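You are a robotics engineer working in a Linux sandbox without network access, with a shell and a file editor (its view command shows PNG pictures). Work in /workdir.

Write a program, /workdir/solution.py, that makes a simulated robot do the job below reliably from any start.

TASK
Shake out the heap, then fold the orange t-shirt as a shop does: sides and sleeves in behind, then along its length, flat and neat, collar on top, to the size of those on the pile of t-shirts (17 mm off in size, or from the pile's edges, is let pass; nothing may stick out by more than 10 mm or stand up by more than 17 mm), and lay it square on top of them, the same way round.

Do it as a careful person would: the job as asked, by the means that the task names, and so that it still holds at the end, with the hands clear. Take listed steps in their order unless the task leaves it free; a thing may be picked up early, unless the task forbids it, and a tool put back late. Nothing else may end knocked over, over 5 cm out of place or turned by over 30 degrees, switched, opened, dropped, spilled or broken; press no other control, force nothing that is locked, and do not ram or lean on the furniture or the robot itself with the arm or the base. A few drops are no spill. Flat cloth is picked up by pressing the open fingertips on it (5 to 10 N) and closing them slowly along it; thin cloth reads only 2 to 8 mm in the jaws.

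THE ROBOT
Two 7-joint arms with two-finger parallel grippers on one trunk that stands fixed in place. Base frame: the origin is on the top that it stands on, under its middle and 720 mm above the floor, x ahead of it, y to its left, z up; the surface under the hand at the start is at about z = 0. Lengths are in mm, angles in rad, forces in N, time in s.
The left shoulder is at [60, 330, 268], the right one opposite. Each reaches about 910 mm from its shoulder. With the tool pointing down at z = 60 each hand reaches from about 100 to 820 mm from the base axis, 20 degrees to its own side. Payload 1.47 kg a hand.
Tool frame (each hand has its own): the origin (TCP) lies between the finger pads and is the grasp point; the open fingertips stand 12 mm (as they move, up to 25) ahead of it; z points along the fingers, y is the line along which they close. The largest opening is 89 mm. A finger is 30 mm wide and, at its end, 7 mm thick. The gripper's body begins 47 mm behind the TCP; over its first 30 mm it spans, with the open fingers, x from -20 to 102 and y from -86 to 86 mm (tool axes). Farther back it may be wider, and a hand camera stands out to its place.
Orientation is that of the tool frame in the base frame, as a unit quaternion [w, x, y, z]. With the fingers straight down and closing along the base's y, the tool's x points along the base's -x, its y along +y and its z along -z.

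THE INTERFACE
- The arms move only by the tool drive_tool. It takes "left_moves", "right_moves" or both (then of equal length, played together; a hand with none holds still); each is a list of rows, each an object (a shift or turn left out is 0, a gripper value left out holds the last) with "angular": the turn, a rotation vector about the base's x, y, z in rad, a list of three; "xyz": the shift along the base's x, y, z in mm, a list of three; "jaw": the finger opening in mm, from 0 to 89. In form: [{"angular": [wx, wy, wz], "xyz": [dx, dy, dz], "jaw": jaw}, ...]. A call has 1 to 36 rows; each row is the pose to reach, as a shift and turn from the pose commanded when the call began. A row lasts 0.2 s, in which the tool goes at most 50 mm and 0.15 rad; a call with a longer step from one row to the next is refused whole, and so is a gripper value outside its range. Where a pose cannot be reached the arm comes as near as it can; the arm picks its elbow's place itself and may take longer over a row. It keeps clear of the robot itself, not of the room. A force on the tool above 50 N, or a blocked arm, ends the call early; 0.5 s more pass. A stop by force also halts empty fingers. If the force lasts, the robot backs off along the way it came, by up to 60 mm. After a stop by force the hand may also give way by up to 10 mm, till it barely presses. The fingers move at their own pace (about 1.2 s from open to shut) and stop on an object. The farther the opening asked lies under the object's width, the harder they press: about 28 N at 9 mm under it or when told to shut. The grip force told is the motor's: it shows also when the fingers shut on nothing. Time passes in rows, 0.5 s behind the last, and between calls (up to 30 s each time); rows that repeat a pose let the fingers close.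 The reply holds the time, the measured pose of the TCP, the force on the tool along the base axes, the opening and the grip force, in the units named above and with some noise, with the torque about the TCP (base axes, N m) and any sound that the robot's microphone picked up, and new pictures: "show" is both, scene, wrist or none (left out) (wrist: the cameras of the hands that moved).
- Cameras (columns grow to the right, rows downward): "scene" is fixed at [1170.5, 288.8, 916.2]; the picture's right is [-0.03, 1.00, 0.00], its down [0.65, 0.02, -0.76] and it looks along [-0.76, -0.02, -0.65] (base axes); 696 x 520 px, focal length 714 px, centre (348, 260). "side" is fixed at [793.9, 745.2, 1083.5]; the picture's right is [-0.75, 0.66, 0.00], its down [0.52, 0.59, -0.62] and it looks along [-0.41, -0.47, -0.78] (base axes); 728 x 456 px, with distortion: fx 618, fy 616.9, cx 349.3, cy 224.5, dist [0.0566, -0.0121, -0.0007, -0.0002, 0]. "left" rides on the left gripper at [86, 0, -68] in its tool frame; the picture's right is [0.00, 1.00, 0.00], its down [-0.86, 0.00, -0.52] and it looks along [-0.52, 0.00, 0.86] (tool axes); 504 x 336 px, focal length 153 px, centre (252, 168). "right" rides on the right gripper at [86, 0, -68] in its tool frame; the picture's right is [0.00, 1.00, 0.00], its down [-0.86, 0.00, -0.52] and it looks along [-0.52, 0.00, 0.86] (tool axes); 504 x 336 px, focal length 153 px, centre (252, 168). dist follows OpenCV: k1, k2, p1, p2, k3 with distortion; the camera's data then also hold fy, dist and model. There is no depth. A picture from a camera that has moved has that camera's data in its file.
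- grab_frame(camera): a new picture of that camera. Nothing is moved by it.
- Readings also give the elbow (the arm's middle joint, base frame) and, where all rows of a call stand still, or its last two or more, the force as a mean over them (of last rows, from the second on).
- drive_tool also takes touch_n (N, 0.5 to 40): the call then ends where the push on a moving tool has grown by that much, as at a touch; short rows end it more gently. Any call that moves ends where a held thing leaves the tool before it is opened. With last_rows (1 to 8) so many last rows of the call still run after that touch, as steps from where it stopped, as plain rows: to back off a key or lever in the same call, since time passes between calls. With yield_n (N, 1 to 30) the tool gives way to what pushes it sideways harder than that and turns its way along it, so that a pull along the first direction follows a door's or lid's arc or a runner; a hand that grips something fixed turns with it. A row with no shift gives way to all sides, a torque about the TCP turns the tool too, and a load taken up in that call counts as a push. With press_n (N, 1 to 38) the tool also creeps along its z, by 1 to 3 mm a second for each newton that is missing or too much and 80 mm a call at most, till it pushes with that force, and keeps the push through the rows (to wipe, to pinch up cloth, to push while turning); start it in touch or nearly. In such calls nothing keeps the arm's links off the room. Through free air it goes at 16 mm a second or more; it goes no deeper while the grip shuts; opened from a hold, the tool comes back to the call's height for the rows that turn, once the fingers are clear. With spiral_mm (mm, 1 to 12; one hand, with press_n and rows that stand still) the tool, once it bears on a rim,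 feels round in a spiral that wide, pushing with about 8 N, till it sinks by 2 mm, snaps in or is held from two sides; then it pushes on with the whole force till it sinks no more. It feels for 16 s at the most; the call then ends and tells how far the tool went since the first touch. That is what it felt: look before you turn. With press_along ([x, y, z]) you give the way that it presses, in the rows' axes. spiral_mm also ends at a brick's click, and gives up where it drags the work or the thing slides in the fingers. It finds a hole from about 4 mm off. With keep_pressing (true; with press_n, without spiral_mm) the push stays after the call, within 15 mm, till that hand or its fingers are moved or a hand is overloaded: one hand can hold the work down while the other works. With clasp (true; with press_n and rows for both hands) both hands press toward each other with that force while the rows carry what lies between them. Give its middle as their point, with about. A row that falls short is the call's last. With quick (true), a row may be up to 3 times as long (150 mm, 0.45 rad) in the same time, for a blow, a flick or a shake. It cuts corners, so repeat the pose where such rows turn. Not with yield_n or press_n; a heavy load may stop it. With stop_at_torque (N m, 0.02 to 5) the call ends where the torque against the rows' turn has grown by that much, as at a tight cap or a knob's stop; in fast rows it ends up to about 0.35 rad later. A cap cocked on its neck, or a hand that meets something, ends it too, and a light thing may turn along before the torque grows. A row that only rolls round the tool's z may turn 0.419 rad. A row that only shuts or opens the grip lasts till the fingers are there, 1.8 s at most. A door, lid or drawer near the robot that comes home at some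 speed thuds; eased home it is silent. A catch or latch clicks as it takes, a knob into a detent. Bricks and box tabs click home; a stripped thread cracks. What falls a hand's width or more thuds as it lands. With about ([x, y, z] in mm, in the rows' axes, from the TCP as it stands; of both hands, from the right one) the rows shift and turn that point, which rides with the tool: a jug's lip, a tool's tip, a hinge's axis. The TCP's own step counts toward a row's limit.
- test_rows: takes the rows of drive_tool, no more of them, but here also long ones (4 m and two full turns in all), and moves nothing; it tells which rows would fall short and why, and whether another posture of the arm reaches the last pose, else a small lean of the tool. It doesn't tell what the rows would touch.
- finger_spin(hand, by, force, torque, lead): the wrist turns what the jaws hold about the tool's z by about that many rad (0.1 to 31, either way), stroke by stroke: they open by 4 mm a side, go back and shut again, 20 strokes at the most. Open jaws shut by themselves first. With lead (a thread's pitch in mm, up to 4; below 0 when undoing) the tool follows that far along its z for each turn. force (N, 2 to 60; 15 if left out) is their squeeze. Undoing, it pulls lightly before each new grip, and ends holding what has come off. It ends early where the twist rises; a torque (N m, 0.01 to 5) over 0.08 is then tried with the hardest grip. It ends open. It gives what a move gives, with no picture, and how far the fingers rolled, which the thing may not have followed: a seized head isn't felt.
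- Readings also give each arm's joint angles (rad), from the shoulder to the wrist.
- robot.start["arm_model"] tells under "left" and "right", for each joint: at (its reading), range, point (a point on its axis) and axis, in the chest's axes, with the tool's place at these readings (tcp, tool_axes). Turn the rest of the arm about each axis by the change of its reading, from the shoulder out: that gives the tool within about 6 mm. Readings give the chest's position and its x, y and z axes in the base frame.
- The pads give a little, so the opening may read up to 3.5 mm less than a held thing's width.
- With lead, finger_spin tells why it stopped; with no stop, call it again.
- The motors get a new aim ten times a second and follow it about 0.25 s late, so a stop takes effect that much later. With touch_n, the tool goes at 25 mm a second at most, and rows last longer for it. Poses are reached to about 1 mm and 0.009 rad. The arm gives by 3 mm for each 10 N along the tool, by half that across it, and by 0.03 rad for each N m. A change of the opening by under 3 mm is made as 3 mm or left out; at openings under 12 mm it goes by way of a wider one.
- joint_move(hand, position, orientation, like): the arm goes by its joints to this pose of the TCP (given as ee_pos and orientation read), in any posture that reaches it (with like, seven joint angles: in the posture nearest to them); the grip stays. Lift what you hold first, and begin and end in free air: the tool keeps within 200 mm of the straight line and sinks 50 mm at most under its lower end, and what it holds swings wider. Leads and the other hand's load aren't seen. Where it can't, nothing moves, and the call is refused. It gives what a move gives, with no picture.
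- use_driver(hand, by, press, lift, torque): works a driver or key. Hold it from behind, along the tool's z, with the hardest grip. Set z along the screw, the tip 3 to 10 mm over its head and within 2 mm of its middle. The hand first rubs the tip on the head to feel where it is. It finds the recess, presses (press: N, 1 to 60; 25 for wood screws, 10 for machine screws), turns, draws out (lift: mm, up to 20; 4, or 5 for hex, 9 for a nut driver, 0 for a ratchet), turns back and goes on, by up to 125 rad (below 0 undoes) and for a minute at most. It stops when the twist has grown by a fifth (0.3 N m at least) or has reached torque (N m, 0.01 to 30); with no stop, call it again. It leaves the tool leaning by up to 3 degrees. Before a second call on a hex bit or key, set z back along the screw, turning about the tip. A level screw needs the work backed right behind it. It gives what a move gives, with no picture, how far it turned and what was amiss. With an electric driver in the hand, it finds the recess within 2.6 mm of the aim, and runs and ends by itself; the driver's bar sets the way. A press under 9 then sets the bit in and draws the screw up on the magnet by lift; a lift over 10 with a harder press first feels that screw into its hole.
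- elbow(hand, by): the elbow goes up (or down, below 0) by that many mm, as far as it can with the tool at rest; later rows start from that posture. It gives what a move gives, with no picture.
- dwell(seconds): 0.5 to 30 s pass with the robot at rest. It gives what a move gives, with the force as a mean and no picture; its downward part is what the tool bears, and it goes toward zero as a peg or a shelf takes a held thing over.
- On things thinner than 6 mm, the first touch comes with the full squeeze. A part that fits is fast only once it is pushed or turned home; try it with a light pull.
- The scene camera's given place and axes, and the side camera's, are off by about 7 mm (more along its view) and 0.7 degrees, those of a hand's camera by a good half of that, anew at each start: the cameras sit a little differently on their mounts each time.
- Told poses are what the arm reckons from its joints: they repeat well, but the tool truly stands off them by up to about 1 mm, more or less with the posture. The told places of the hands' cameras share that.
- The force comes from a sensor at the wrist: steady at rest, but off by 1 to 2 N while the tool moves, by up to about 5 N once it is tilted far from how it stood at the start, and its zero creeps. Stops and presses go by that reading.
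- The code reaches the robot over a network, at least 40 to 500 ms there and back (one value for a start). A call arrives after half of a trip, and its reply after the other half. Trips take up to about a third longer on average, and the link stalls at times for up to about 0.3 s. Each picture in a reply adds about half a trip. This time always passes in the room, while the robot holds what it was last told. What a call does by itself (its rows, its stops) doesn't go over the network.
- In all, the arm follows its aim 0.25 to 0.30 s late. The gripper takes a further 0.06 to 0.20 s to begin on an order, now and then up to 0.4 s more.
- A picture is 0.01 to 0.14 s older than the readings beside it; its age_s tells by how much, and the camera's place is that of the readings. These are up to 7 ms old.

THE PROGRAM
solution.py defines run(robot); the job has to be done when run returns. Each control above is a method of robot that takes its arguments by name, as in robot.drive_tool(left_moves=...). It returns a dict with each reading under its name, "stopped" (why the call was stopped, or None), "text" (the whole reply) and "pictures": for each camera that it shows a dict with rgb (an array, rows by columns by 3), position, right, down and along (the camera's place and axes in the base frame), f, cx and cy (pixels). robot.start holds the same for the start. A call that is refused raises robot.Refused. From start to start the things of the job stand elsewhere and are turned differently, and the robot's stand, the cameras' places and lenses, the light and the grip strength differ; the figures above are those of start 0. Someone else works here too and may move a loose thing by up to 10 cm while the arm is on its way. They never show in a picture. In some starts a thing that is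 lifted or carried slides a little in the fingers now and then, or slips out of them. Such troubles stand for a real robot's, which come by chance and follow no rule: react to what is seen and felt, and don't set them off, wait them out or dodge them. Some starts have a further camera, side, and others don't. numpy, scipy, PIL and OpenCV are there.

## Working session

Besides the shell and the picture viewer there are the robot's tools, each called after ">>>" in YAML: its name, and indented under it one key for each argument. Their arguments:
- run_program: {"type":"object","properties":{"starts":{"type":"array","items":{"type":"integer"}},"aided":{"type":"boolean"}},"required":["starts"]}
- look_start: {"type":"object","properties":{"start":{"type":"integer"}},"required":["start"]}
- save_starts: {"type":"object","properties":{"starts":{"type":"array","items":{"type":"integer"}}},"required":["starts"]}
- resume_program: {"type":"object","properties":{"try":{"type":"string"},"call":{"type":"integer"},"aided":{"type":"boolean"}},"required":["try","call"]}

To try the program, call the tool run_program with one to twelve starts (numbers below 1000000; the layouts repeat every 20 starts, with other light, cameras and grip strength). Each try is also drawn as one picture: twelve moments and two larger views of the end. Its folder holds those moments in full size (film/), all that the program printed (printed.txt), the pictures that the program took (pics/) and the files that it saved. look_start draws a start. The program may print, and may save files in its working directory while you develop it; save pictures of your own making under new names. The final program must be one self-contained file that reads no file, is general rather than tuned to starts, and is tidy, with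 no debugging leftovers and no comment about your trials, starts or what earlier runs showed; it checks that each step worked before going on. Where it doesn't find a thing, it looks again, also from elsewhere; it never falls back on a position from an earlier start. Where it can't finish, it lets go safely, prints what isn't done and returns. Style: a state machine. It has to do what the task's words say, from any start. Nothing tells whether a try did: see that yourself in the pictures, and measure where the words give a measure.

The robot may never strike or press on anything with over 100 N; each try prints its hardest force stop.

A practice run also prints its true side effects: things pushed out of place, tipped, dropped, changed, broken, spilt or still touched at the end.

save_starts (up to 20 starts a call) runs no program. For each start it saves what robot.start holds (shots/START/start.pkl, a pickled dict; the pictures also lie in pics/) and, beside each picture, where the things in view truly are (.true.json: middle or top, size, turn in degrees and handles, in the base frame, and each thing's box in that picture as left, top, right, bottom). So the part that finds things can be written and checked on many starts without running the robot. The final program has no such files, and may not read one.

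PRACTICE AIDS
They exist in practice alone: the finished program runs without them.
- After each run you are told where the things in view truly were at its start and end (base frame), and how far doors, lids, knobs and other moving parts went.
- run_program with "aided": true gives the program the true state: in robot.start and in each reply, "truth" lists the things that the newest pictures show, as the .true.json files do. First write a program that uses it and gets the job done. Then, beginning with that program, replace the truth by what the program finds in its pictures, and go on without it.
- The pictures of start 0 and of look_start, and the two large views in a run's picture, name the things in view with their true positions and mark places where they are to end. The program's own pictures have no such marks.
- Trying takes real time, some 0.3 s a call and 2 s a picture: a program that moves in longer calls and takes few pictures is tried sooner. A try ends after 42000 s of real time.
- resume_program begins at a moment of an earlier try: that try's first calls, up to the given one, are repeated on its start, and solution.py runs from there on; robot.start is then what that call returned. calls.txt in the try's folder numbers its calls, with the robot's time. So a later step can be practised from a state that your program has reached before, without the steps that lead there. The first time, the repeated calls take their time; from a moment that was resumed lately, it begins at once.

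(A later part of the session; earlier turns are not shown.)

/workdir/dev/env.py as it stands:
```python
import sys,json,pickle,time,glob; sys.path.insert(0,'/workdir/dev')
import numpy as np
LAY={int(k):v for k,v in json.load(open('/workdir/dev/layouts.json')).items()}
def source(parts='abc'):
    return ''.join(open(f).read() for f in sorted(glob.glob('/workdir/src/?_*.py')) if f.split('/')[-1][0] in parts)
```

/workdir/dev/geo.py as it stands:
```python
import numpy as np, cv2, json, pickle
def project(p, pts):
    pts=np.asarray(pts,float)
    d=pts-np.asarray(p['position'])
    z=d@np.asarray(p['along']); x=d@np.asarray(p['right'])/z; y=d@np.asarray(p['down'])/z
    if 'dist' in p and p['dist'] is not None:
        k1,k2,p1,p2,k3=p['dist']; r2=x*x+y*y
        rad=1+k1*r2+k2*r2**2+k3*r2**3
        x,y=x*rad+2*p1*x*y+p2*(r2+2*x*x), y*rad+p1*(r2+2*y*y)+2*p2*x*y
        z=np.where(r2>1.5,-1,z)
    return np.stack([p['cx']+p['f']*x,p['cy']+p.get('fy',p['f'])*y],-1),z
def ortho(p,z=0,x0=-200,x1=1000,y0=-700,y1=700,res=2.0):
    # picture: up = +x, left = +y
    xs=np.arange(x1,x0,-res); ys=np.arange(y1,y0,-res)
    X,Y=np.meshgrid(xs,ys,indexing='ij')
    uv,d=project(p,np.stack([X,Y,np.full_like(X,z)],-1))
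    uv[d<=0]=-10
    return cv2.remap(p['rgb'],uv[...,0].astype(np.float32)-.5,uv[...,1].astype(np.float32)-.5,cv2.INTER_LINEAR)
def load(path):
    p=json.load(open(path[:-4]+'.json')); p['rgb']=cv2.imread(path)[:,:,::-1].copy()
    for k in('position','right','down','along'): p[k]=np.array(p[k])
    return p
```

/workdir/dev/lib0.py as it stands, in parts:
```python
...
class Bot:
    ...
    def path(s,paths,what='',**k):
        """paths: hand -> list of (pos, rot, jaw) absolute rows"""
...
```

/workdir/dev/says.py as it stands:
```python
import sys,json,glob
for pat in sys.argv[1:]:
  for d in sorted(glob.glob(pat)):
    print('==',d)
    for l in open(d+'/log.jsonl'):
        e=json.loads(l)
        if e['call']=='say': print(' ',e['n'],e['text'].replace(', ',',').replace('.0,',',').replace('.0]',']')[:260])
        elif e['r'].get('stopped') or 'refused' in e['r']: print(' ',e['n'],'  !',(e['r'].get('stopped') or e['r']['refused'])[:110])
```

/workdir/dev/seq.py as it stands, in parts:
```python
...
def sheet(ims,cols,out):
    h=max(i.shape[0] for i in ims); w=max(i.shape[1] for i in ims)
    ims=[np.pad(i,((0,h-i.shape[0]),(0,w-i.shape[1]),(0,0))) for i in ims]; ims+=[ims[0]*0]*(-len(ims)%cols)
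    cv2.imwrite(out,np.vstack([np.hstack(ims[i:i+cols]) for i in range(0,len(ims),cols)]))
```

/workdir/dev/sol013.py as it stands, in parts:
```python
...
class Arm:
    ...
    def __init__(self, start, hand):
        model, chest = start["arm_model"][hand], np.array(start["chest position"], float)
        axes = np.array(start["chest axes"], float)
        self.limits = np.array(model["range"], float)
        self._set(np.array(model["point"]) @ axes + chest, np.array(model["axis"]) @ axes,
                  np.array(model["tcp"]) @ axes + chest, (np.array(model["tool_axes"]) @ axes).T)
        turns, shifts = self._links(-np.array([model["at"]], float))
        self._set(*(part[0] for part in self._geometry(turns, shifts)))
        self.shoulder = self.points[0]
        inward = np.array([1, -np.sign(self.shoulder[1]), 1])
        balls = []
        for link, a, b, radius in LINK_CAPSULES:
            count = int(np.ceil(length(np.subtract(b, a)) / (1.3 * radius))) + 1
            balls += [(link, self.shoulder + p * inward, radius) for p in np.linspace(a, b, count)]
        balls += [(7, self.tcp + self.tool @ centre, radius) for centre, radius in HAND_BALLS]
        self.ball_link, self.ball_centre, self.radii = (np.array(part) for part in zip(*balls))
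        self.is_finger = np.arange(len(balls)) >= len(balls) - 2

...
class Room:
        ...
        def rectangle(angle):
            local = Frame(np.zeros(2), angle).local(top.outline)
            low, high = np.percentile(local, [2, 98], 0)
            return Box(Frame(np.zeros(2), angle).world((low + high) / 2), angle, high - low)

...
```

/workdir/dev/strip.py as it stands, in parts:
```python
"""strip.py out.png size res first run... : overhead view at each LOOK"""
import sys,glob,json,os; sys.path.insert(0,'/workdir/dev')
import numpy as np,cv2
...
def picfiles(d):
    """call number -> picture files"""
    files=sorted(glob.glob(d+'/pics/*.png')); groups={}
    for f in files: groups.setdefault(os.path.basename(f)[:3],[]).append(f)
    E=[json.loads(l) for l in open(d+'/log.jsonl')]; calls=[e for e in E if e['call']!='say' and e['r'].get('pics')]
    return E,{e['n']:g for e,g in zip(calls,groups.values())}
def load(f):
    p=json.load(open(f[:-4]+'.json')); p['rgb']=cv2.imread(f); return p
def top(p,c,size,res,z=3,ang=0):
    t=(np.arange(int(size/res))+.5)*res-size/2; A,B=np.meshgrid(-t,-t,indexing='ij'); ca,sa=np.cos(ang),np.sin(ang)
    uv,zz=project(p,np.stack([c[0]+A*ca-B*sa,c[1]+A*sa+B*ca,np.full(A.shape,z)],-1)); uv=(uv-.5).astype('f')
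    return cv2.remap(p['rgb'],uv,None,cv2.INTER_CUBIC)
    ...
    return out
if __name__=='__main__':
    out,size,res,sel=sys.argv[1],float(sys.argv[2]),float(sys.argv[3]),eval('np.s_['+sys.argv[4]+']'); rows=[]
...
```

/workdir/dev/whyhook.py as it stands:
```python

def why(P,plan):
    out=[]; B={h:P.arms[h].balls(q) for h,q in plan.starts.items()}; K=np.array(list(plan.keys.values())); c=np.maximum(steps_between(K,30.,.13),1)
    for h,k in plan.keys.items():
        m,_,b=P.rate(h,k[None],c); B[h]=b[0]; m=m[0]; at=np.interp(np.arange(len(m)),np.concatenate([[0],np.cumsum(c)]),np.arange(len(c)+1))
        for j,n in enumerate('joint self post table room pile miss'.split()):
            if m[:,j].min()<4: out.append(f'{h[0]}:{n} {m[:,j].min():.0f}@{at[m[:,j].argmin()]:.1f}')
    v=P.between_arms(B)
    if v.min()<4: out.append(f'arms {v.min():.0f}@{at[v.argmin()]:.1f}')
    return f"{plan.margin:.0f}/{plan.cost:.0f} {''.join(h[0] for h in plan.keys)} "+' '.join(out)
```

```bash
cd /workdir; cat > /tmp/v1.py <<'E'
import sys; sys.path.insert(0,'/workdir/dev')
from strip import *
import json
LAY=json.load(open('/workdir/dev/layouts.json'))
def pilepos(d):
    s=int(d.split('start')[-1])%20; l=LAY[s] if isinstance(LAY,list) else LAY[str(s)]; return np.array(l['pile'])*1.,np.radians(l['pyaw']+90)
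def endviews(d,after='STATE check',cams=('left','right'),size=380,res=1.25,z=58,most=4):
    E,F=picfiles(d); n0=[e['n'] for e in E if e['call']=='say' and e['text'].startswith(after)]
    if not n0: return []
    c,a=pilepos(d); out=[]
    for n,g in F.items():
        for f in g:
            if n>=n0[0] and f.split('_')[-1][:-4] in cams:
                p=load(f); im=top(p,c,size,res,z,a); h=lambda x,y:(int((size/2-y)/res),int((size/2-x)/res))
                cv2.rectangle(im,h(114.5,94.5),h(-114.5,-94.5),(255,255,0),1)
                cv2.putText(im,f"{d.split('/')[-1]}:{n} {f.split('_')[-1][:-4]} d{np.hypot(*(np.array(p['position'][:2])-c)):.0f}",(2,12),0,.4,(255,255,255),1)
                out.append((np.hypot(*(np.array(p['position'][:2])-c)),im))
    out.sort(key=lambda o:o[0]); return [o[1] for o in out[:most]]
if __name__=='__main__':
    from seq import sheet
    k=int(sys.argv[2]); ims=[]
    for d in sys.argv[3:]:
        v=endviews(d,most=k); ims+=v+[v[0]*0]*(k-len(v)) if v else []
    sheet(ims,4,sys.argv[1])
E
cp /tmp/v1.py dev/endv.py; python3 dev/endv.py view/a.png 4 runs/012_start51 runs/012_start62 runs/012_start87 runs/012_start39
```

```text
(no output)
```

View /workdir/view/a.png

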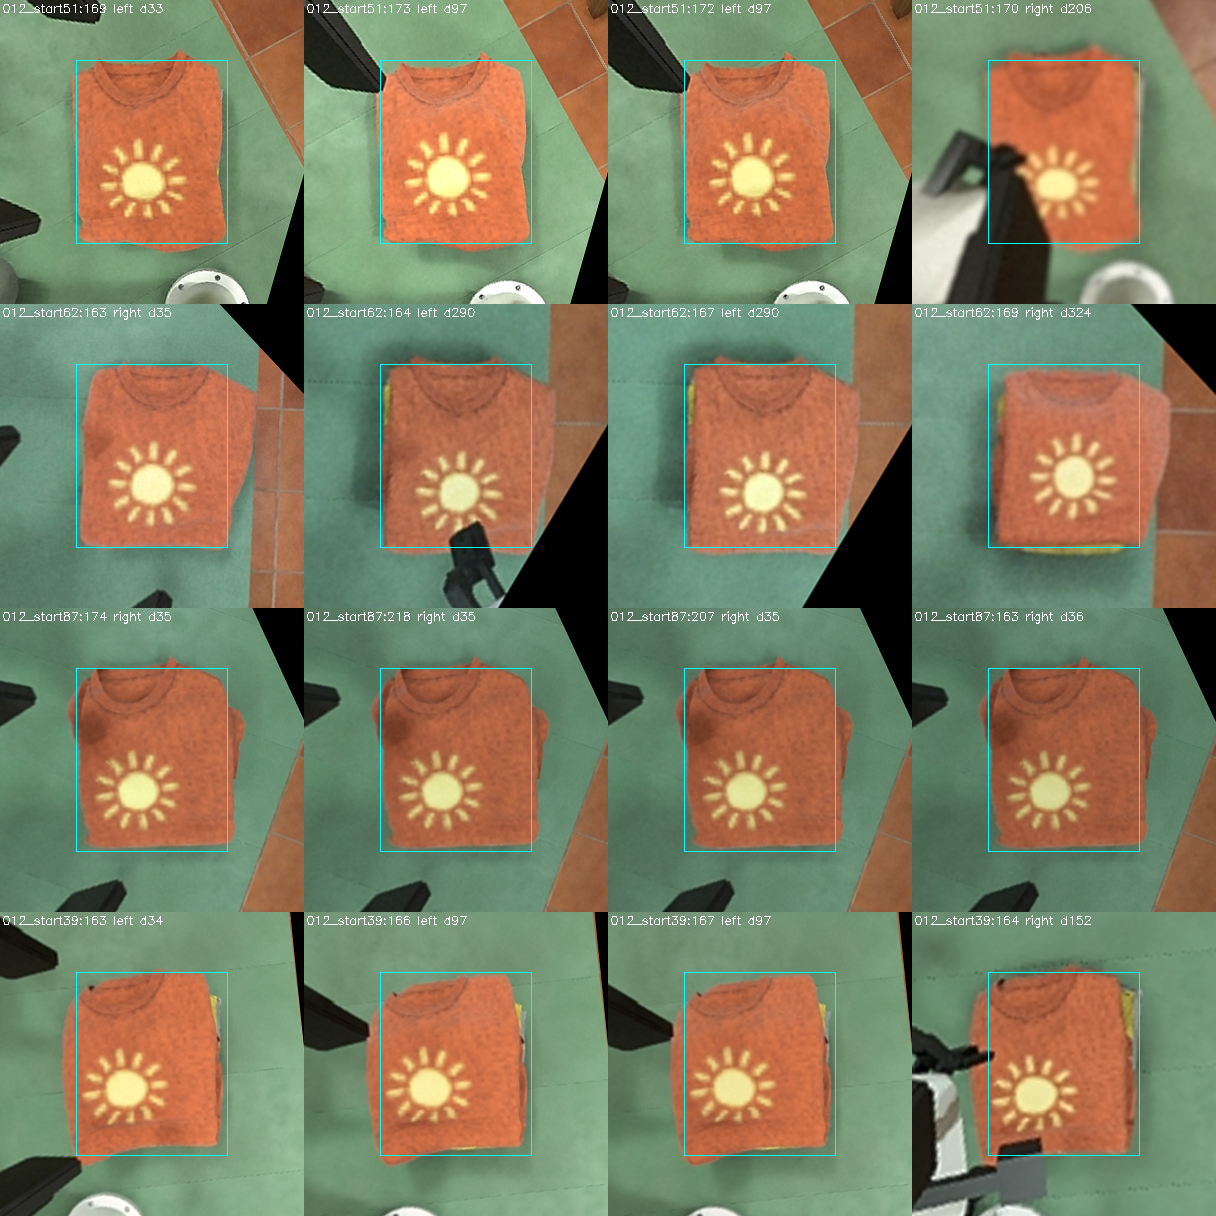

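```bash
cd /workdir; cat dev/replay.py | head -40; cat dev/ed.py; python3 dev/says.py 'runs/012_start51' 'runs/012_start62' 'runs/012_start87' 'runs/012_start39'| grep -E "^==|square_up|TRUE (half|packet|sides2|folded)|fit_strip" | cut -c1-200; python3 dev/says.py 'runs/013_*' | grep -E "^==|square_up|TRUE z10|TRUE z5|fit_strip" | cut -c1-200
```

```text
"""rebuilds the planner of a run from its pictures"""
import sys; sys.path.insert(0,'/workdir/dev')
from env import *; exec(source('abcdefgh'))
exec(open('/workdir/dev/whyhook.py').read())
import strip
def view_of(f):
    p=strip.load(f); p['rgb']=p['rgb'][...,::-1]; return f.split('_')[-1][:-4],View(p)
def patch_of(f):
    o=np.load(f)['outline']; ch=Chart(o.mean(0),480,1.5); m=cv2.fillPoly(np.zeros(ch.points.shape[:2],'u1'),[np.round((o-ch.corner)/1.5).astype('i4')],1)
    p=ch.blob(m); p.print_mask=m*0>0; return p
class Run:
    def __init__(s,d):
        s.d=d; s.E,s.F=strip.picfiles(d); s.P=Planner(s.E[0]['r']); s.V=[view_of(g[0]) for n,g in list(s.F.items())[1:9]]
        s.P.room=Room(s.V); b=[eval(t[10:]) for n,t in s.said('square_up')][1]
        s.pile=Box(np.array(b['origin']),np.radians(b['angle']),np.array(b['size']),42.); s.P.pile=Box(s.pile.origin,s.pile.angle,s.pile.size+20,42.)
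    def said(s,w): return [(e['n'],e['text']) for e in s.E if e['call']=='say' and e['text'].startswith(w)]
    def joints(s,n):
        r=[e['r'] for e in s.E if e['call']!='say' and e['n']<=n and 'left_joint angles' in e['r']][-1]
        return {h:np.array(r[h+'_joint angles']) for h in HANDS}
    def patch(s,n): return patch_of(f'{s.d}/patch{n:03d}.npz')
    def frame(s,w,i=-1):
        n,t=s.said(w)[i]; b=eval(t[len(w)+1:]); return n,Body(np.array(b['origin']),np.radians(b['angle']),b['width'],b['reach'])
def sub(f,a,b,n=1):
    f='/workdir/src/'+f if not f.startswith('/') else f
    s=open(f).read(); assert s.count(a)>=1,(f,a); assert n==0 or s.count(a)==n,(f,a,s.count(a)); open(f,'w').write(s.replace(a,b))
== runs/012_start51
  20 square_up {'origin': [267.7,-190.1],'angle': 18.1,'size': [215,177.8],'top': 0.0}
  20 square_up {'origin': [267.7,-190.1],'angle': 18.1,'size': [215,178],'top': 0.0}
  87 fit_strip {'origin': [503.2,33.8],'angle': 166.3,'width': 183,'reach': 434.4}
  93 fit_strip {'origin': [501.7,34.2],'angle': 166.3,'width': 183,'reach': 432.4}
  116 fit_strip {'origin': [506.3,38],'angle': 166.6,'width': 192.2,'reach': 433.8}
  119 TRUE sides2 [[18,43,18],[2,-38,16],[311,21,28],[320,16,19],[424,-12,2]] top 45.0 open 0.54
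  138 square_up {'origin': [267.8,-189.6],'angle': 17.9,'size': [214.4,177.9],'top': 0.0}
  138 square_up {'origin': [267.8,-189.6],'angle': 18,'size': [214.4,178],'top': 0.0}
  141 square_up {'origin': [378.4,75.6],'angle': 171.5,'size': [234.4,193.6],'top': 0.0}
  144 TRUE packet [[74,43,15],[79,-37,24],[1,19,24],[8,13,18],[106,-17,2]] top 41.0 open 0.29
== runs/012_start62
  20 square_up {'origin': [662.7,13.8],'angle': 93,'size': [216.4,178.1],'top': 0.0}
  20 square_up {'origin': [662.8,13.8],'angle': 93,'size': [216.4,178.1],'top': 0.0}
  88 fit_strip {'origin': [389.2,61.2],'angle': -87.1,'width': 183,'reach': 432.0}
  109 fit_strip {'origin': [393.7,65.9],'angle': -87.7,'width': 192,'reach': 435.2}
  112 TRUE sides2 [[19,50,23],[-1,-36,15],[300,30,19],[304,-22,15],[425,-15,2]] top 46.0 open 0.53
  131 square_up {'origin': [664.8,13.9],'angle': 92.6,'size': [217,178.2],'top': 0.0}
  131 square_up {'origin': [664.6,13.9],'angle': 92.7,'size': [217,177.9],'top': 0.0}
  134 square_up {'origin': [404.4,-262.6],'angle': -85.5,'size': [230,191.7],'top': 0.0}
  137 TRUE packet [[77,46,15],[93,-30,5],[-9,31,20],[-11,-20,13],[105,-15,2]] top 46.0 open 0.28
== runs/012_start87
  20 square_up {'origin': [611.9,11.5],'angle': 111.4,'size': [215.4,176.4],'top': 0.0}
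  20 square_up {'origin': [611.9,11.6],'angle': 111.4,'size': [215.4,176.5],'top': 0.0}
  87 fit_strip {'origin': [341.5,146],'angle': -75.5,'width': 183,'reach': 445.4}
  108 fit_strip {'origin': [338.4,145.7],'angle': -74.2,'width': 193.4,'reach': 446.8}
  111 TRUE sides2 [[20,40,14],[7,-33,4],[375,81,11],[324,30,8],[440,-24,2]] top 38.0 open 0.55
  130 square_up {'origin': [611.9,10.9],'angle': 111.1,'size': [215,176.1],'top': 0.0}
  130 square_up {'origin': [612,10.9],'angle': 111.1,'size': [215,176],'top': 0.0}
  134 square_up {'origin': [429.1,-184.5],'angle': -74.1,'size': [233.4,197.5],'top': 0.0}
  137 TRUE packet [[83,43,16],[77,-30,14],[53,86,6],[0,33,8],[110,-23,3]] top 45.0 open 0.28
== runs/012_start39
  20 square_up {'origin': [316.2,-222.5],'angle': 40.4,'size': [215,177.8],'top': 0.0}
  20 square_up {'origin': [316.2,-222.5],'angle': 40.4,'size': [215,177.9],'top': 0.0}
  87 fit_strip {'origin': [536.1,-22.3],'angle': 169.7,'width': 183,'reach': 428.4}
  109 fit_strip {'origin': [539.8,-32.8],'angle': 168.4,'width': 190.8,'reach': 432.8}
  112 TRUE sides2 [[30,48,26],[8,-32,25],[323,58,31],[312,-29,16],[422,-15,2]] top 31.0 open 0.54
  132 square_up {'origin': [316.2,-223.6],'angle': 40.5,'size': [216,178.4],'top': 0.0}
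  132 square_up {'origin': [316.2,-223.6],'angle': 40.5,'size': [216,178.8],'top': 0.0}
  135 square_up {'origin': [283.2,17.1],'angle': 167.6,'size': [231.9,196],'top': 0.0}
  138 TRUE packet [[60,49,9],[64,-66,10],[41,59,15],[3,-24,14],[109,-11,2]] top 64.0 open 0.3
== runs/013_start0
  20 square_up {'origin': [434.4,-19.1],'angle': 89.4,'size': [214,176.4],'top': 0.0}
  20 square_up {'origin': [434.5,-19.1],'angle': 89.4,'size': [214,176.6],'top': 0.0}
  101 TRUE z5 [[11,158,8],[-6,-157,13],[257,111,1],[342,-237,6],[421,5,2]] top 47.0 open 0.82
  109 square_up {'origin': [458.2,-12.8],'angle': 92.8,'size': [215,177.3],'top': 0.0}
  109 square_up {'origin': [458.1,-12.8],'angle': 92.8,'size': [215,177.6],'top': 0.0}
  114 TRUE z5 [[10,158,8],[-6,-156,13],[257,111,1],[342,-236,6],[420,5,2]] top 47.0 open 0.82
  129 TRUE z5 [[16,22,11],[-6,-157,12],[269,98,2],[342,-236,6],[419,6,2]] top 43.0 open 0.73
  129 fit_strip {'origin': [218.8,153.6],'angle': -90.1,'width': 184,'reach': 430.2}
  144 TRUE z5 [[12,23,11],[16,-14,14],[259,112,2],[306,-210,8],[416,17,5]] top 43.0 open 0.63
  144 fit_strip {'origin': [222.8,157.1],'angle': -90.7,'width': 184,'reach': 430.8}
  158 TRUE z5 [[15,19,12],[19,-17,14],[255,121,2],[300,35,27],[418,17,2]] top 42.0 open 0.54
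  158 fit_strip {'origin': [211.7,156.8],'angle': -89.4,'width': 184,'reach': 429.4}
  171 TRUE z5 [[17,33,11],[19,-6,14],[267,83,17],[296,13,26],[417,9,2]] top 45.0 open 0.51
  171 fit_strip {'origin': [219,156.3],'angle': -93,'width': 188.8,'reach': 430.2}
  188 square_up {'origin': [460.4,-9.2],'angle': 91.7,'size': [214,176.9],'top': 0.0}
  188 square_up {'origin': [460.4,-9.2],'angle': 91.7,'size': [214,176.9],'top': 0.0}
  192 TRUE z10 [[366,49,5],[374,-15,8],[232,110,16],[256,21,25],[377,16,2]] top 52.0 open 0.27
  192 square_up {'origin': [210.9,-120.2],'angle': -86.1,'size': [210.3,200],'top': 0.0}
  211 square_up {'origin': [460.4,-8.9],'angle': 91.6,'size': [214.4,177.2],'top': 0.0}
  211 square_up {'origin': [460.5,-8.9],'angle': 91.6,'size': [214.4,177.4],'top': 0.0}
  215 TRUE z10 [[358,51,7],[369,-17,4],[228,108,15],[250,19,26],[377,10,2]] top 52.0 open 0.27
  215 square_up {'origin': [208.5,-117.3],'angle': -86.7,'size': [216.4,200.1],'top': 0.0}
  233 TRUE z57 [[91,42,60],[57,-17,61],[-142,30,1],[-36,-29,62],[38,84,76]] top 105.0 open 0.28
  233 square_up {'origin': [446.1,-27.5],'angle': 92.4,'size': [219.4,190.4],'top': 0.0}
== runs/013_start14
  20 square_up {'origin': [222.3,-166.6],'angle': 51.4,'size': [218,178.7],'top': 0.0}
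  20 square_up {'origin': [222.4,-166.6],'angle': 51.3,'size': [218,178.7],'top': 0.0}
  101 TRUE z5 [[19,50,21],[0,-167,-9],[298,-37,9],[338,-188,1],[416,-4,2]] top 41.0 open 0.74
  101 fit_strip {'origin': [474.7,30.3],'angle': 169.4,'width': 184,'reach': 435.4}
  117 TRUE z5 [[26,55,20],[4,-34,26],[297,-20,8],[292,-44,45],[420,-15,2]] top 62.0 open 0.51
  117 fit_strip {'origin': [478.4,31.1],'angle': 171.2,'width': 179.8,'reach': 438.4}
  133 square_up {'origin': [224.9,-165.6],'angle': 48.4,'size': [217,178.3],'top': 0.0}
  133 square_up {'origin': [224.9,-165.6],'angle': 48.5,'size': [217,178.5],'top': 0.0}
  136 TRUE z10 [[285,54,10],[305,-23,4],[193,-34,7],[221,-49,18],[311,-19,2]] top 48.0 open 0.26
  136 square_up {'origin': [273.5,72.9],'angle': 169.9,'size': [216.4,188.8],'top': 0.0}
  139 square_up {'origin': [224.9,-165.3],'angle': 48.5,'size': [216.4,179],'top': 0.0}
  139 square_up {'origin': [224.7,-165.2],'angle': 48.6,'size': [216.4,178.6],'top': 0.0}
  142 TRUE z10 [[285,54,10],[305,-23,4],[193,-34,7],[221,-49,18],[311,-19,2]] top 48.0 open 0.26
  142 square_up {'origin': [273.7,72.8],'angle': 169.6,'size': [219,188.9],'top': 0.0}
  145 square_up {'origin': [225.1,-164.7],'angle': 48.6,'size': [217.4,178],'top': 0.0}
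  145 square_up {'origin': [225,-164.7],'angle': 48.5,'size': [217.4,178.3],'top': 0.0}
  148 TRUE z10 [[285,54,10],[305,-23,4],[193,-34,7],[221,-49,18],[311,-19,2]] top 48.0 open 0.26
  148 square_up {'origin': [273.9,72.9],'angle': 169.5,'size': [219,189.6],'top': 0.0}
  151 square_up {'origin': [225.1,-165.1],'angle': 48.3,'size': [217,178.6],'top': 0.0}
  151 square_up {'origin': [225,-165.1],'angle': 48.3,'size': [217,178.9],'top': 0.0}
  154 TRUE z10 [[285,54,10],[305,-23,4],[193,-34,7],[221,-49,18],[311,-19,2]] top 48.0 open 0.26
  154 square_up {'origin': [273.5,72.5],'angle': 169.5,'size': [219,188.7],'top': 0.0}
  157 square_up {'origin': [224.4,-165.8],'angle': 48.5,'size': [218,178.6],'top': 0.0}
  157 square_up {'origin': [225,-165.6],'angle': 48.5,'size': [217,178.4],'top': 0.0}
  160 TRUE z10 [[285,54,10],[305,-23,4],[193,-34,7],[221,-49,18],[311,-19,2]] top 48.0 open 0.26
  160 square_up {'origin': [273.5,72.8],'angle': 169.6,'size': [219,189.3],'top': 0.0}
  163 square_up {'origin': [224.9,-165.5],'angle': 48.6,'size': [216.4,178.7],'top': 0.0}
  163 square_up {'origin': [224.8,-165.4],'angle': 48.8,'size': [216.4,178.6],'top': 0.0}
  166 TRUE z10 [[285,54,10],[305,-23,4],[193,-34,7],[221,-49,18],[311,-19,2]] top 48.0 open 0.26
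  166 square_up {'origin': [273.7,72.8],'angle': 169.4,'size': [219,189.3],'top': 0.0}
  169 square_up {'origin': [224.1,-166.1],'angle': 48.2,'size': [217.4,178.4],'top': 0.0}
  169 square_up {'origin': [224.2,-165.9],'angle': 48.2,'size': [218,178.2],'top': 0.0}
  172 TRUE z10 [[285,54,10],[305,-23,4],[193,-34,7],[221,-49,18],[311,-19,2]] top 48.0 open 0.26
  172 square_up {'origin': [273.8,72.9],'angle': 169.7,'size': [219,189.5],'top': 0.0}
  175 square_up {'origin': [224.3,-165.6],'angle': 48.5,'size': [216.4,178.6],'top': 0.0}
  175 square_up {'origin': [224.3,-165.6],'angle': 48.5,'size': [216.4,178.6],'top': 0.0}
  178 TRUE z10 [[285,54,10],[305,-23,4],[193,-34,7],[221,-49,18],[311,-19,2]] top 48.0 open 0.26
  178 square_up {'origin': [273.7,72.4],'angle': 169.6,'size': [219,188.8],'top': 0.0}
  181 square_up {'origin': [224.7,-164.9],'angle': 48.5,'size': [217,178.7],'top': 0.0}
  181 square_up {'origin': [224.8,-165],'angle': 48.5,'size': [217,178.5],'top': 0.0}
  184 TRUE z10 [[285,54,10],[305,-23,4],[193,-34,7],[221,-49,18],[311,-19,2]] top 48.0 open 0.26
  184 square_up {'origin': [273.7,73],'angle': 169.5,'size': [219,189.6],'top': 0.0}
== runs/013_start26
  20 square_up {'origin': [242.4,-189.5],'angle': 39.1,'size': [215.4,177],'top': 0.0}
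  20 square_up {'origin': [242.9,-189.4],'angle': 39.1,'size': [214.4,177.4],'top': 0.0}
  80 TRUE z5 [[0,41,22],[12,-162,-35],[299,37,27],[311,-186,5],[422,-4,2]] top 30.0 open 0.75
  80 fit_strip {'origin': [543.3,-70.1],'angle': 147.6,'width': 184,'reach': 432.4}
  95 TRUE z5 [[2,45,22],[41,-165,-33],[301,43,27],[351,-115,6],[425,3,2]] top 32.0 open 0.62
  95 fit_strip {'origin': [542.2,-67.2],'angle': 148,'width': 184,'reach': 432.4}
  110 TRUE z5 [[1,45,22],[20,-114,2],[299,43,27],[321,-96,13],[422,2,2]] top 45.0 open 0.53
  110 fit_strip {'origin': [550.3,-60.8],'angle': 150.4,'width': 187,'reach': 434.0}
  127 square_up {'origin': [241,-189.9],'angle': 38.7,'size': [216.9,177.9],'top': 0.0}
  127 square_up {'origin': [240.9,-189.9],'angle': 38.6,'size': [216.9,177.8],'top': 0.0}
  130 TRUE z10 [[369,62,6],[368,-107,7],[284,50,15],[289,-107,16],[375,5,2]] top 47.0 open 0.28
  130 square_up {'origin': [309.8,75.2],'angle': 148,'size': [220.4,194.8],'top': 0.0}
  147 TRUE z57 [[99,98,49],[114,-57,57],[-72,10,42],[-9,-58,49],[20,-71,71]] top 92.0 open 0.31
  147 square_up {'origin': [245.9,-207.2],'angle': 41.4,'size': [246,190.7],'top': 0.0}
== runs/013_start3
  20 square_up {'origin': [404.3,0.7],'angle': 91.5,'size': [214.4,177.8],'top': 0.0}
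  20 square_up {'origin': [404.2,0.9],'angle': 91.4,'size': [214.9,177.5],'top': 0.0}
== runs/013_start33
  20 square_up {'origin': [266.5,-252.2],'angle': 4.8,'size': [216.4,177.8],'top': 0.0}
  20 square_up {'origin': [266.5,-252.2],'angle': 4.7,'size': [216.4,178],'top': 0.0}
== runs/013_start37
  20 square_up {'origin': [199.3,-136.3],'angle': 63.3,'size': [219,178.9],'top': 0.0}
  20 square_up {'origin': [199.3,-136.3],'angle': 63.3,'size': [219,178.9],'top': 0.0}
  102 TRUE z5 [[13,19,19],[10,-172,-3],[300,31,11],[319,-161,1],[411,5,5]] top 34.0 open 0.71
  102 fit_strip {'origin': [460.1,10.2],'angle': 153.1,'width': 184,'reach': 429.4}
  116 TRUE z5 [[16,43,19],[71,-111,2],[305,31,11],[275,-136,1],[409,-6,8]] top 37.0 open 0.59
  116 fit_strip {'origin': [457.3,5.8],'angle': 152.2,'width': 184,'reach': 427.2}
  131 TRUE z5 [[15,41,19],[69,-86,4],[304,31,11],[294,-105,1],[410,-5,3]] top 34.0 open 0.51
  131 fit_strip {'origin': [458.3,4.5],'angle': 151.9,'width': 184,'reach': 428.8}
  142 TRUE z5 [[16,40,19],[70,-89,4],[305,33,11],[303,-68,23],[413,-2,2]] top 39.0 open 0.49
  142 fit_strip {'origin': [459.9,6.3],'angle': 153,'width': 183.7,'reach': 431.4}
  159 square_up {'origin': [196.6,-137.7],'angle': 63.6,'size': [218,178.6],'top': 0.0}
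  159 square_up {'origin': [196.6,-137.8],'angle': 63.7,'size': [218,178.7],'top': 0.0}
  162 TRUE z10 [[232,37,7],[193,-109,2],[131,29,11],[136,-88,19],[235,-6,2]] top 52.0 open 0.27
  162 square_up {'origin': [335.9,75.7],'angle': 154,'size': [215.4,198.2],'top': 0.0}
  178 square_up {'origin': [196.6,-137.7],'angle': 63.5,'size': [217,178.5],'top': 0.0}
  178 square_up {'origin': [196.6,-137.7],'angle': 63.5,'size': [217,178.5],'top': 0.0}
  181 TRUE z10 [[235,34,6],[196,-114,2],[133,28,11],[140,-91,18],[239,-7,2]] top 45.0 open 0.28
  181 square_up {'origin': [335.7,77.2],'angle': 153.2,'size': [216.3,199.4],'top': 0.0}
  200 TRUE z57 [[53,103,36],[74,-37,70],[-19,93,55],[-35,-26,60],[59,-1,71]] top 93.0 open 0.27
  200 square_up {'origin': [192.6,-125],'angle': 53.5,'size': [223.4,196],'top': 0.0}
== runs/013_start4
  20 square_up {'origin': [220.1,-88.5],'angle': 67.3,'size': [214,175.5],'top': 0.0}
  20 square_up {'origin': [220.1,-88.5],'angle': 67.3,'size': [214,175.4],'top': 0.0}
  76 TRUE z5 [[16,155,7],[-3,-161,1],[293,161,9],[328,-201,34],[412,-2,2]] top 55.0 open 0.88
  91 TRUE z5 [[12,9,15],[-2,-161,1],[299,29,25],[328,-201,34],[411,-2,2]] top 35.0 open 0.69
  91 fit_strip {'origin': [488.2,59.6],'angle': 163.8,'width': 184,'reach': 430.4}
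  107 TRUE z5 [[19,20,15],[6,-15,24],[304,64,26],[341,36,22],[419,9,2]] top 42.0 open 0.48
  107 fit_strip {'origin': [490,56.8],'angle': 164.7,'width': 171.6,'reach': 432.8}
  123 square_up {'origin': [218.7,-87.9],'angle': 67,'size': [217,176.3],'top': 0.0}
  123 square_up {'origin': [218.8,-87.9],'angle': 66.8,'size': [217,176.6],'top': 0.0}
  126 TRUE z10 [[180,14,8],[187,-19,7],[87,53,20],[115,25,15],[191,-2,2]] top 51.0 open 0.26
  126 square_up {'origin': [405.2,84.8],'angle': 163.7,'size': [220,174.7],'top': 0.0}
  141 square_up {'origin': [219,-88.7],'angle': 66.9,'size': [216.4,176.4],'top': 0.0}
  141 square_up {'origin': [219,-88.7],'angle': 66.9,'size': [216.4,176.3],'top': 0.0}
  144 TRUE z10 [[180,18,7],[193,-16,4],[83,43,20],[116,20,15],[195,5,2]] top 46.0 open 0.26
  144 square_up {'origin': [401.5,95.4],'angle': 171.7,'size': [220.9,174.6],'top': 0.0}
  159 square_up {'origin': [219,-88.4],'angle': 66.8,'size': [216.4,176.2],'top': 0.0}
  159 square_up {'origin': [219.1,-88.4],'angle': 66.7,'size': [216.4,176.2],'top': 0.0}
  162 TRUE z10 [[167,11,9],[183,-20,5],[73,35,20],[107,14,16],[180,2,2]] top 46.0 open 0.24
  162 square_up {'origin': [414.8,101],'angle': 173,'size': [214,175.3],'top': 0.0}
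  179 TRUE z57 [[86,24,95],[86,-29,80],[13,-16,61],[-10,-47,59],[69,-6,85]] top 105.0 open 0.22
  179 square_up {'origin': [223.7,-57.1],'angle': 53,'size': [195,166.6],'top': 0.0}
== runs/013_start49
  20 square_up {'origin': [267.3,-175.1],'angle': 41.3,'size': [214,175.9],'top': 0.0}
  20 square_up {'origin': [267.5,-175],'angle': 41.2,'size': [212.4,176.1],'top': 0.0}
  81 TRUE z5 [[8,23,16],[17,-160,2],[317,-1,17],[319,-181,7],[421,-3,2]] top 35.0 open 0.73
  81 fit_strip {'origin': [492.7,57.3],'angle': 168.9,'width': 184,'reach': 438.0}
  97 TRUE z5 [[14,26,15],[12,-31,16],[321,18,19],[315,-3,22],[424,1,2]] top 43.0 open 0.53
  97 fit_strip {'origin': [495.8,55.2],'angle': 169.4,'width': 183,'reach': 437.4}
  113 square_up {'origin': [267.5,-174.2],'angle': 40.9,'size': [214.4,176.7],'top': 0.0}
  113 square_up {'origin': [267.5,-174.2],'angle': 40.9,'size': [214.4,176.7],'top': 0.0}
  116 TRUE z10 [[187,24,5],[193,-27,2],[82,10,17],[80,-12,22],[181,-9,2]] top 40.0 open 0.26
  116 square_up {'origin': [407.8,74.7],'angle': 167.8,'size': [219,187],'top': 0.0}
  134 TRUE z57 [[70,36,52],[94,-35,65],[-135,19,48],[-131,-42,50],[-179,-60,5]] top 89.0 open 0.34
  134 square_up {'origin': [249.6,-196.8],'angle': 59.2,'size': [270.4,171.5],'top': 0.0}
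== runs/013_start51
  20 square_up {'origin': [267.9,-190.2],'angle': 18,'size': [215,177.7],'top': 0.0}
  20 square_up {'origin': [267.9,-190.4],'angle': 17.9,'size': [215,177.8],'top': 0.0}
  79 TRUE z5 [[2,37,28],[1,-168,-9],[312,16,13],[309,-189,7],[417,-2,2]] top 34.0 open 0.73
  79 fit_strip {'origin': [534.8,52.1],'angle': 169.8,'width': 184,'reach': 431.4}
  96 TRUE z5 [[6,54,28],[59,-83,14],[313,41,12],[300,0,27],[416,1,2]] top 44.0 open 0.51
  96 fit_strip {'origin': [538.9,49.2],'angle': 169.8,'width': 180.6,'reach': 431.2}
  113 square_up {'origin': [267.8,-190.4],'angle': 18.3,'size': [215,177.6],'top': 0.0}
  113 square_up {'origin': [267.8,-190.4],'angle': 18.3,'size': [215,177.7],'top': 0.0}
  116 TRUE z10 [[196,50,4],[143,-97,2],[83,51,11],[70,11,26],[183,24,2]] top 44.0 open 0.27
  116 square_up {'origin': [453.4,54.2],'angle': 171.3,'size': [217,196.8],'top': 0.0}
  133 TRUE z57 [[44,112,54],[73,-60,81],[-19,0,54],[-14,-25,57],[66,-11,76]] top 95.0 open 0.24
  133 square_up {'origin': [282.1,-182],'angle': 21.1,'size': [189.4,187.7],'top': 0.0}
== runs/013_start55
  20 square_up {'origin': [297.1,-214.5],'angle': 46.7,'size': [215.4,176.7],'top': 0.0}
  20 square_up {'origin': [297.2,-214.6],'angle': 46.7,'size': [215.4,176.5],'top': 0.0}
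  107 TRUE z5 [[2,26,22],[6,-159,0],[319,-5,20],[307,-163,8],[416,-2,2]] top 33.0 open 0.7
  107 fit_strip {'origin': [496.5,69.4],'angle': 168.6,'width': 184,'reach': 433.4}
  123 TRUE z5 [[4,37,22],[6,-45,28],[328,46,23],[307,-29,31],[419,18,2]] top 37.0 open 0.52
  123 fit_strip {'origin': [502.5,66.1],'angle': 170.5,'width': 181.5,'reach': 436.6}
  139 square_up {'origin': [297,-215],'angle': 46.9,'size': [215.4,176.9],'top': 0.0}
  139 square_up {'origin': [297.1,-215.1],'angle': 47,'size': [215.4,176.6],'top': 0.0}
  142 TRUE z10 [[188,36,16],[198,-50,11],[117,28,16],[103,-49,20],[194,-1,2]] top 40.0 open 0.27
  142 square_up {'origin': [410.8,90.1],'angle': 169.4,'size': [216.4,186],'top': 0.0}
  158 square_up {'origin': [296.8,-215.9],'angle': 46.9,'size': [215.9,176.9],'top': 0.0}
  158 square_up {'origin': [296.6,-215.7],'angle': 46.9,'size': [215.9,177.3],'top': 0.0}
  161 TRUE z10 [[189,38,12],[199,-51,9],[117,28,16],[103,-49,20],[194,-1,2]] top 39.0 open 0.27
  161 square_up {'origin': [410.8,90.1],'angle': 169.1,'size': [217.4,185.4],'top': 0.0}
  177 square_up {'origin': [297.3,-214.6],'angle': 46.6,'size': [215.4,177.2],'top': 0.0}
  177 square_up {'origin': [297.3,-214.6],'angle': 46.5,'size': [215.4,177.3],'top': 0.0}
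  180 TRUE z10 [[177,40,11],[204,-58,7],[125,14,16],[116,-64,20],[208,-4,2]] top 49.0 open 0.28
  180 square_up {'origin': [398.5,111.9],'angle': 182.1,'size': [218.9,188.1],'top': 0.0}
  197 TRUE z57 [[91,41,59],[67,-55,73],[2,31,53],[-3,-42,50],[81,-7,63]] top 92.0 open 0.25
  197 square_up {'origin': [297.3,-220],'angle': 40.5,'size': [199.9,191.4],'top': 0.0}
== runs/013_start62
  20 square_up {'origin': [662.8,14.4],'angle': 93.2,'size': [217.4,178.4],'top': 0.0}
  20 square_up {'origin': [662.8,14.4],'angle': 93.2,'size': [217.4,178.3],'top': 0.0}
  100 TRUE z5 [[0,23,18],[2,-165,2],[326,-64,21],[320,-171,1],[423,-1,4]] top 28.0 open 0.72
  100 fit_strip {'origin': [379,155.7],'angle': -84.6,'width': 184,'reach': 437.4}
  115 TRUE z5 [[3,30,18],[8,-22,20],[315,-23,32],[328,-40,20],[426,11,2]] top 39.0 open 0.51
  115 fit_strip {'origin': [384.5,158.7],'angle': -85,'width': 179.4,'reach': 438.8}
  133 square_up {'origin': [663.1,13.4],'angle': 93.3,'size': [216.4,177.8],'top': 0.0}
  133 square_up {'origin': [663.2,13.4],'angle': 93.3,'size': [216.4,177.8],'top': 0.0}
  137 TRUE z10 [[444,26,5],[443,-25,5],[353,-30,25],[353,-43,12],[440,15,2]] top 40.0 open 0.27
  137 square_up {'origin': [409.5,-181.3],'angle': -80.3,'size': [219.4,184.7],'top': 0.0}
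  154 square_up {'origin': [663.2,14.1],'angle': 93.3,'size': [215.4,177.9],'top': 0.0}
  154 square_up {'origin': [663.2,14.1],'angle': 93.3,'size': [215.4,178.1],'top': 0.0}
  158 TRUE z10 [[440,30,4],[430,-36,7],[349,-30,26],[351,-44,13],[436,15,2]] top 39.0 open 0.26
  158 square_up {'origin': [408.9,-177.8],'angle': -81.1,'size': [216.4,185],'top': 0.0}
  175 TRUE z57 [[104,45,71],[98,-31,77],[-62,14,52],[-18,7,81],[64,-23,72]] top 122.0 open 0.25
  175 square_up {'origin': [673.2,34.7],'angle': 81.2,'size': [225.3,181.6],'top': 0.0}
== runs/013_start67
  20 square_up {'origin': [611.1,9.7],'angle': 111.2,'size': [216,176.5],'top': 0.0}
  20 square_up {'origin': [611.1,9.7],'angle': 111.2,'size': [216,176.6],'top': 0.0}
  98 TRUE z5 [[7,21,18],[0,-159,2],[299,142,1],[330,-227,10],[423,-3,2]] top 36.0 open 0.82
  112 TRUE z5 [[12,11,15],[0,-159,2],[322,56,13],[330,-227,10],[424,-4,2]] top 47.0 open 0.74
  112 fit_strip {'origin': [300.2,77.2],'angle': -65.7,'width': 184,'reach': 436.4}
  127 TRUE z5 [[16,15,15],[4,-27,11],[323,85,14],[334,44,23],[427,4,2]] top 42.0 open 0.53
  127 fit_strip {'origin': [301.8,78.5],'angle': -64.4,'width': 187,'reach': 436.4}
  143 square_up {'origin': [610.6,9.6],'angle': 111,'size': [215,177.3],'top': 0.0}
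  143 square_up {'origin': [610.6,9.8],'angle': 110.9,'size': [215.4,177.3],'top': 0.0}
  147 TRUE z10 [[283,32,6],[299,-31,6],[216,64,11],[228,16,20],[307,-29,2]] top 50.0 open 0.28
  147 square_up {'origin': [377.7,-109.8],'angle': -72.2,'size': [225.4,194.2],'top': 0.0}
  162 square_up {'origin': [610.7,10.1],'angle': 111.2,'size': [215,177.7],'top': 0.0}
  162 square_up {'origin': [610.6,10],'angle': 111.2,'size': [215,177.4],'top': 0.0}
  166 TRUE z10 [[267,30,7],[291,-27,7],[205,64,11],[219,15,21],[294,-26,2]] top 47.0 open 0.26
  166 square_up {'origin': [374.7,-100.3],'angle': -70,'size': [214.4,192.2],'top': 0.0}
  184 TRUE z57 [[100,1,61],[57,-49,61],[4,-32,73],[-9,-81,78],[92,2,68]] top 94.0 open 0.21
  184 square_up {'origin': [601.3,28.1],'angle': 107.8,'size': [171,198.5],'top': 0.0}
```

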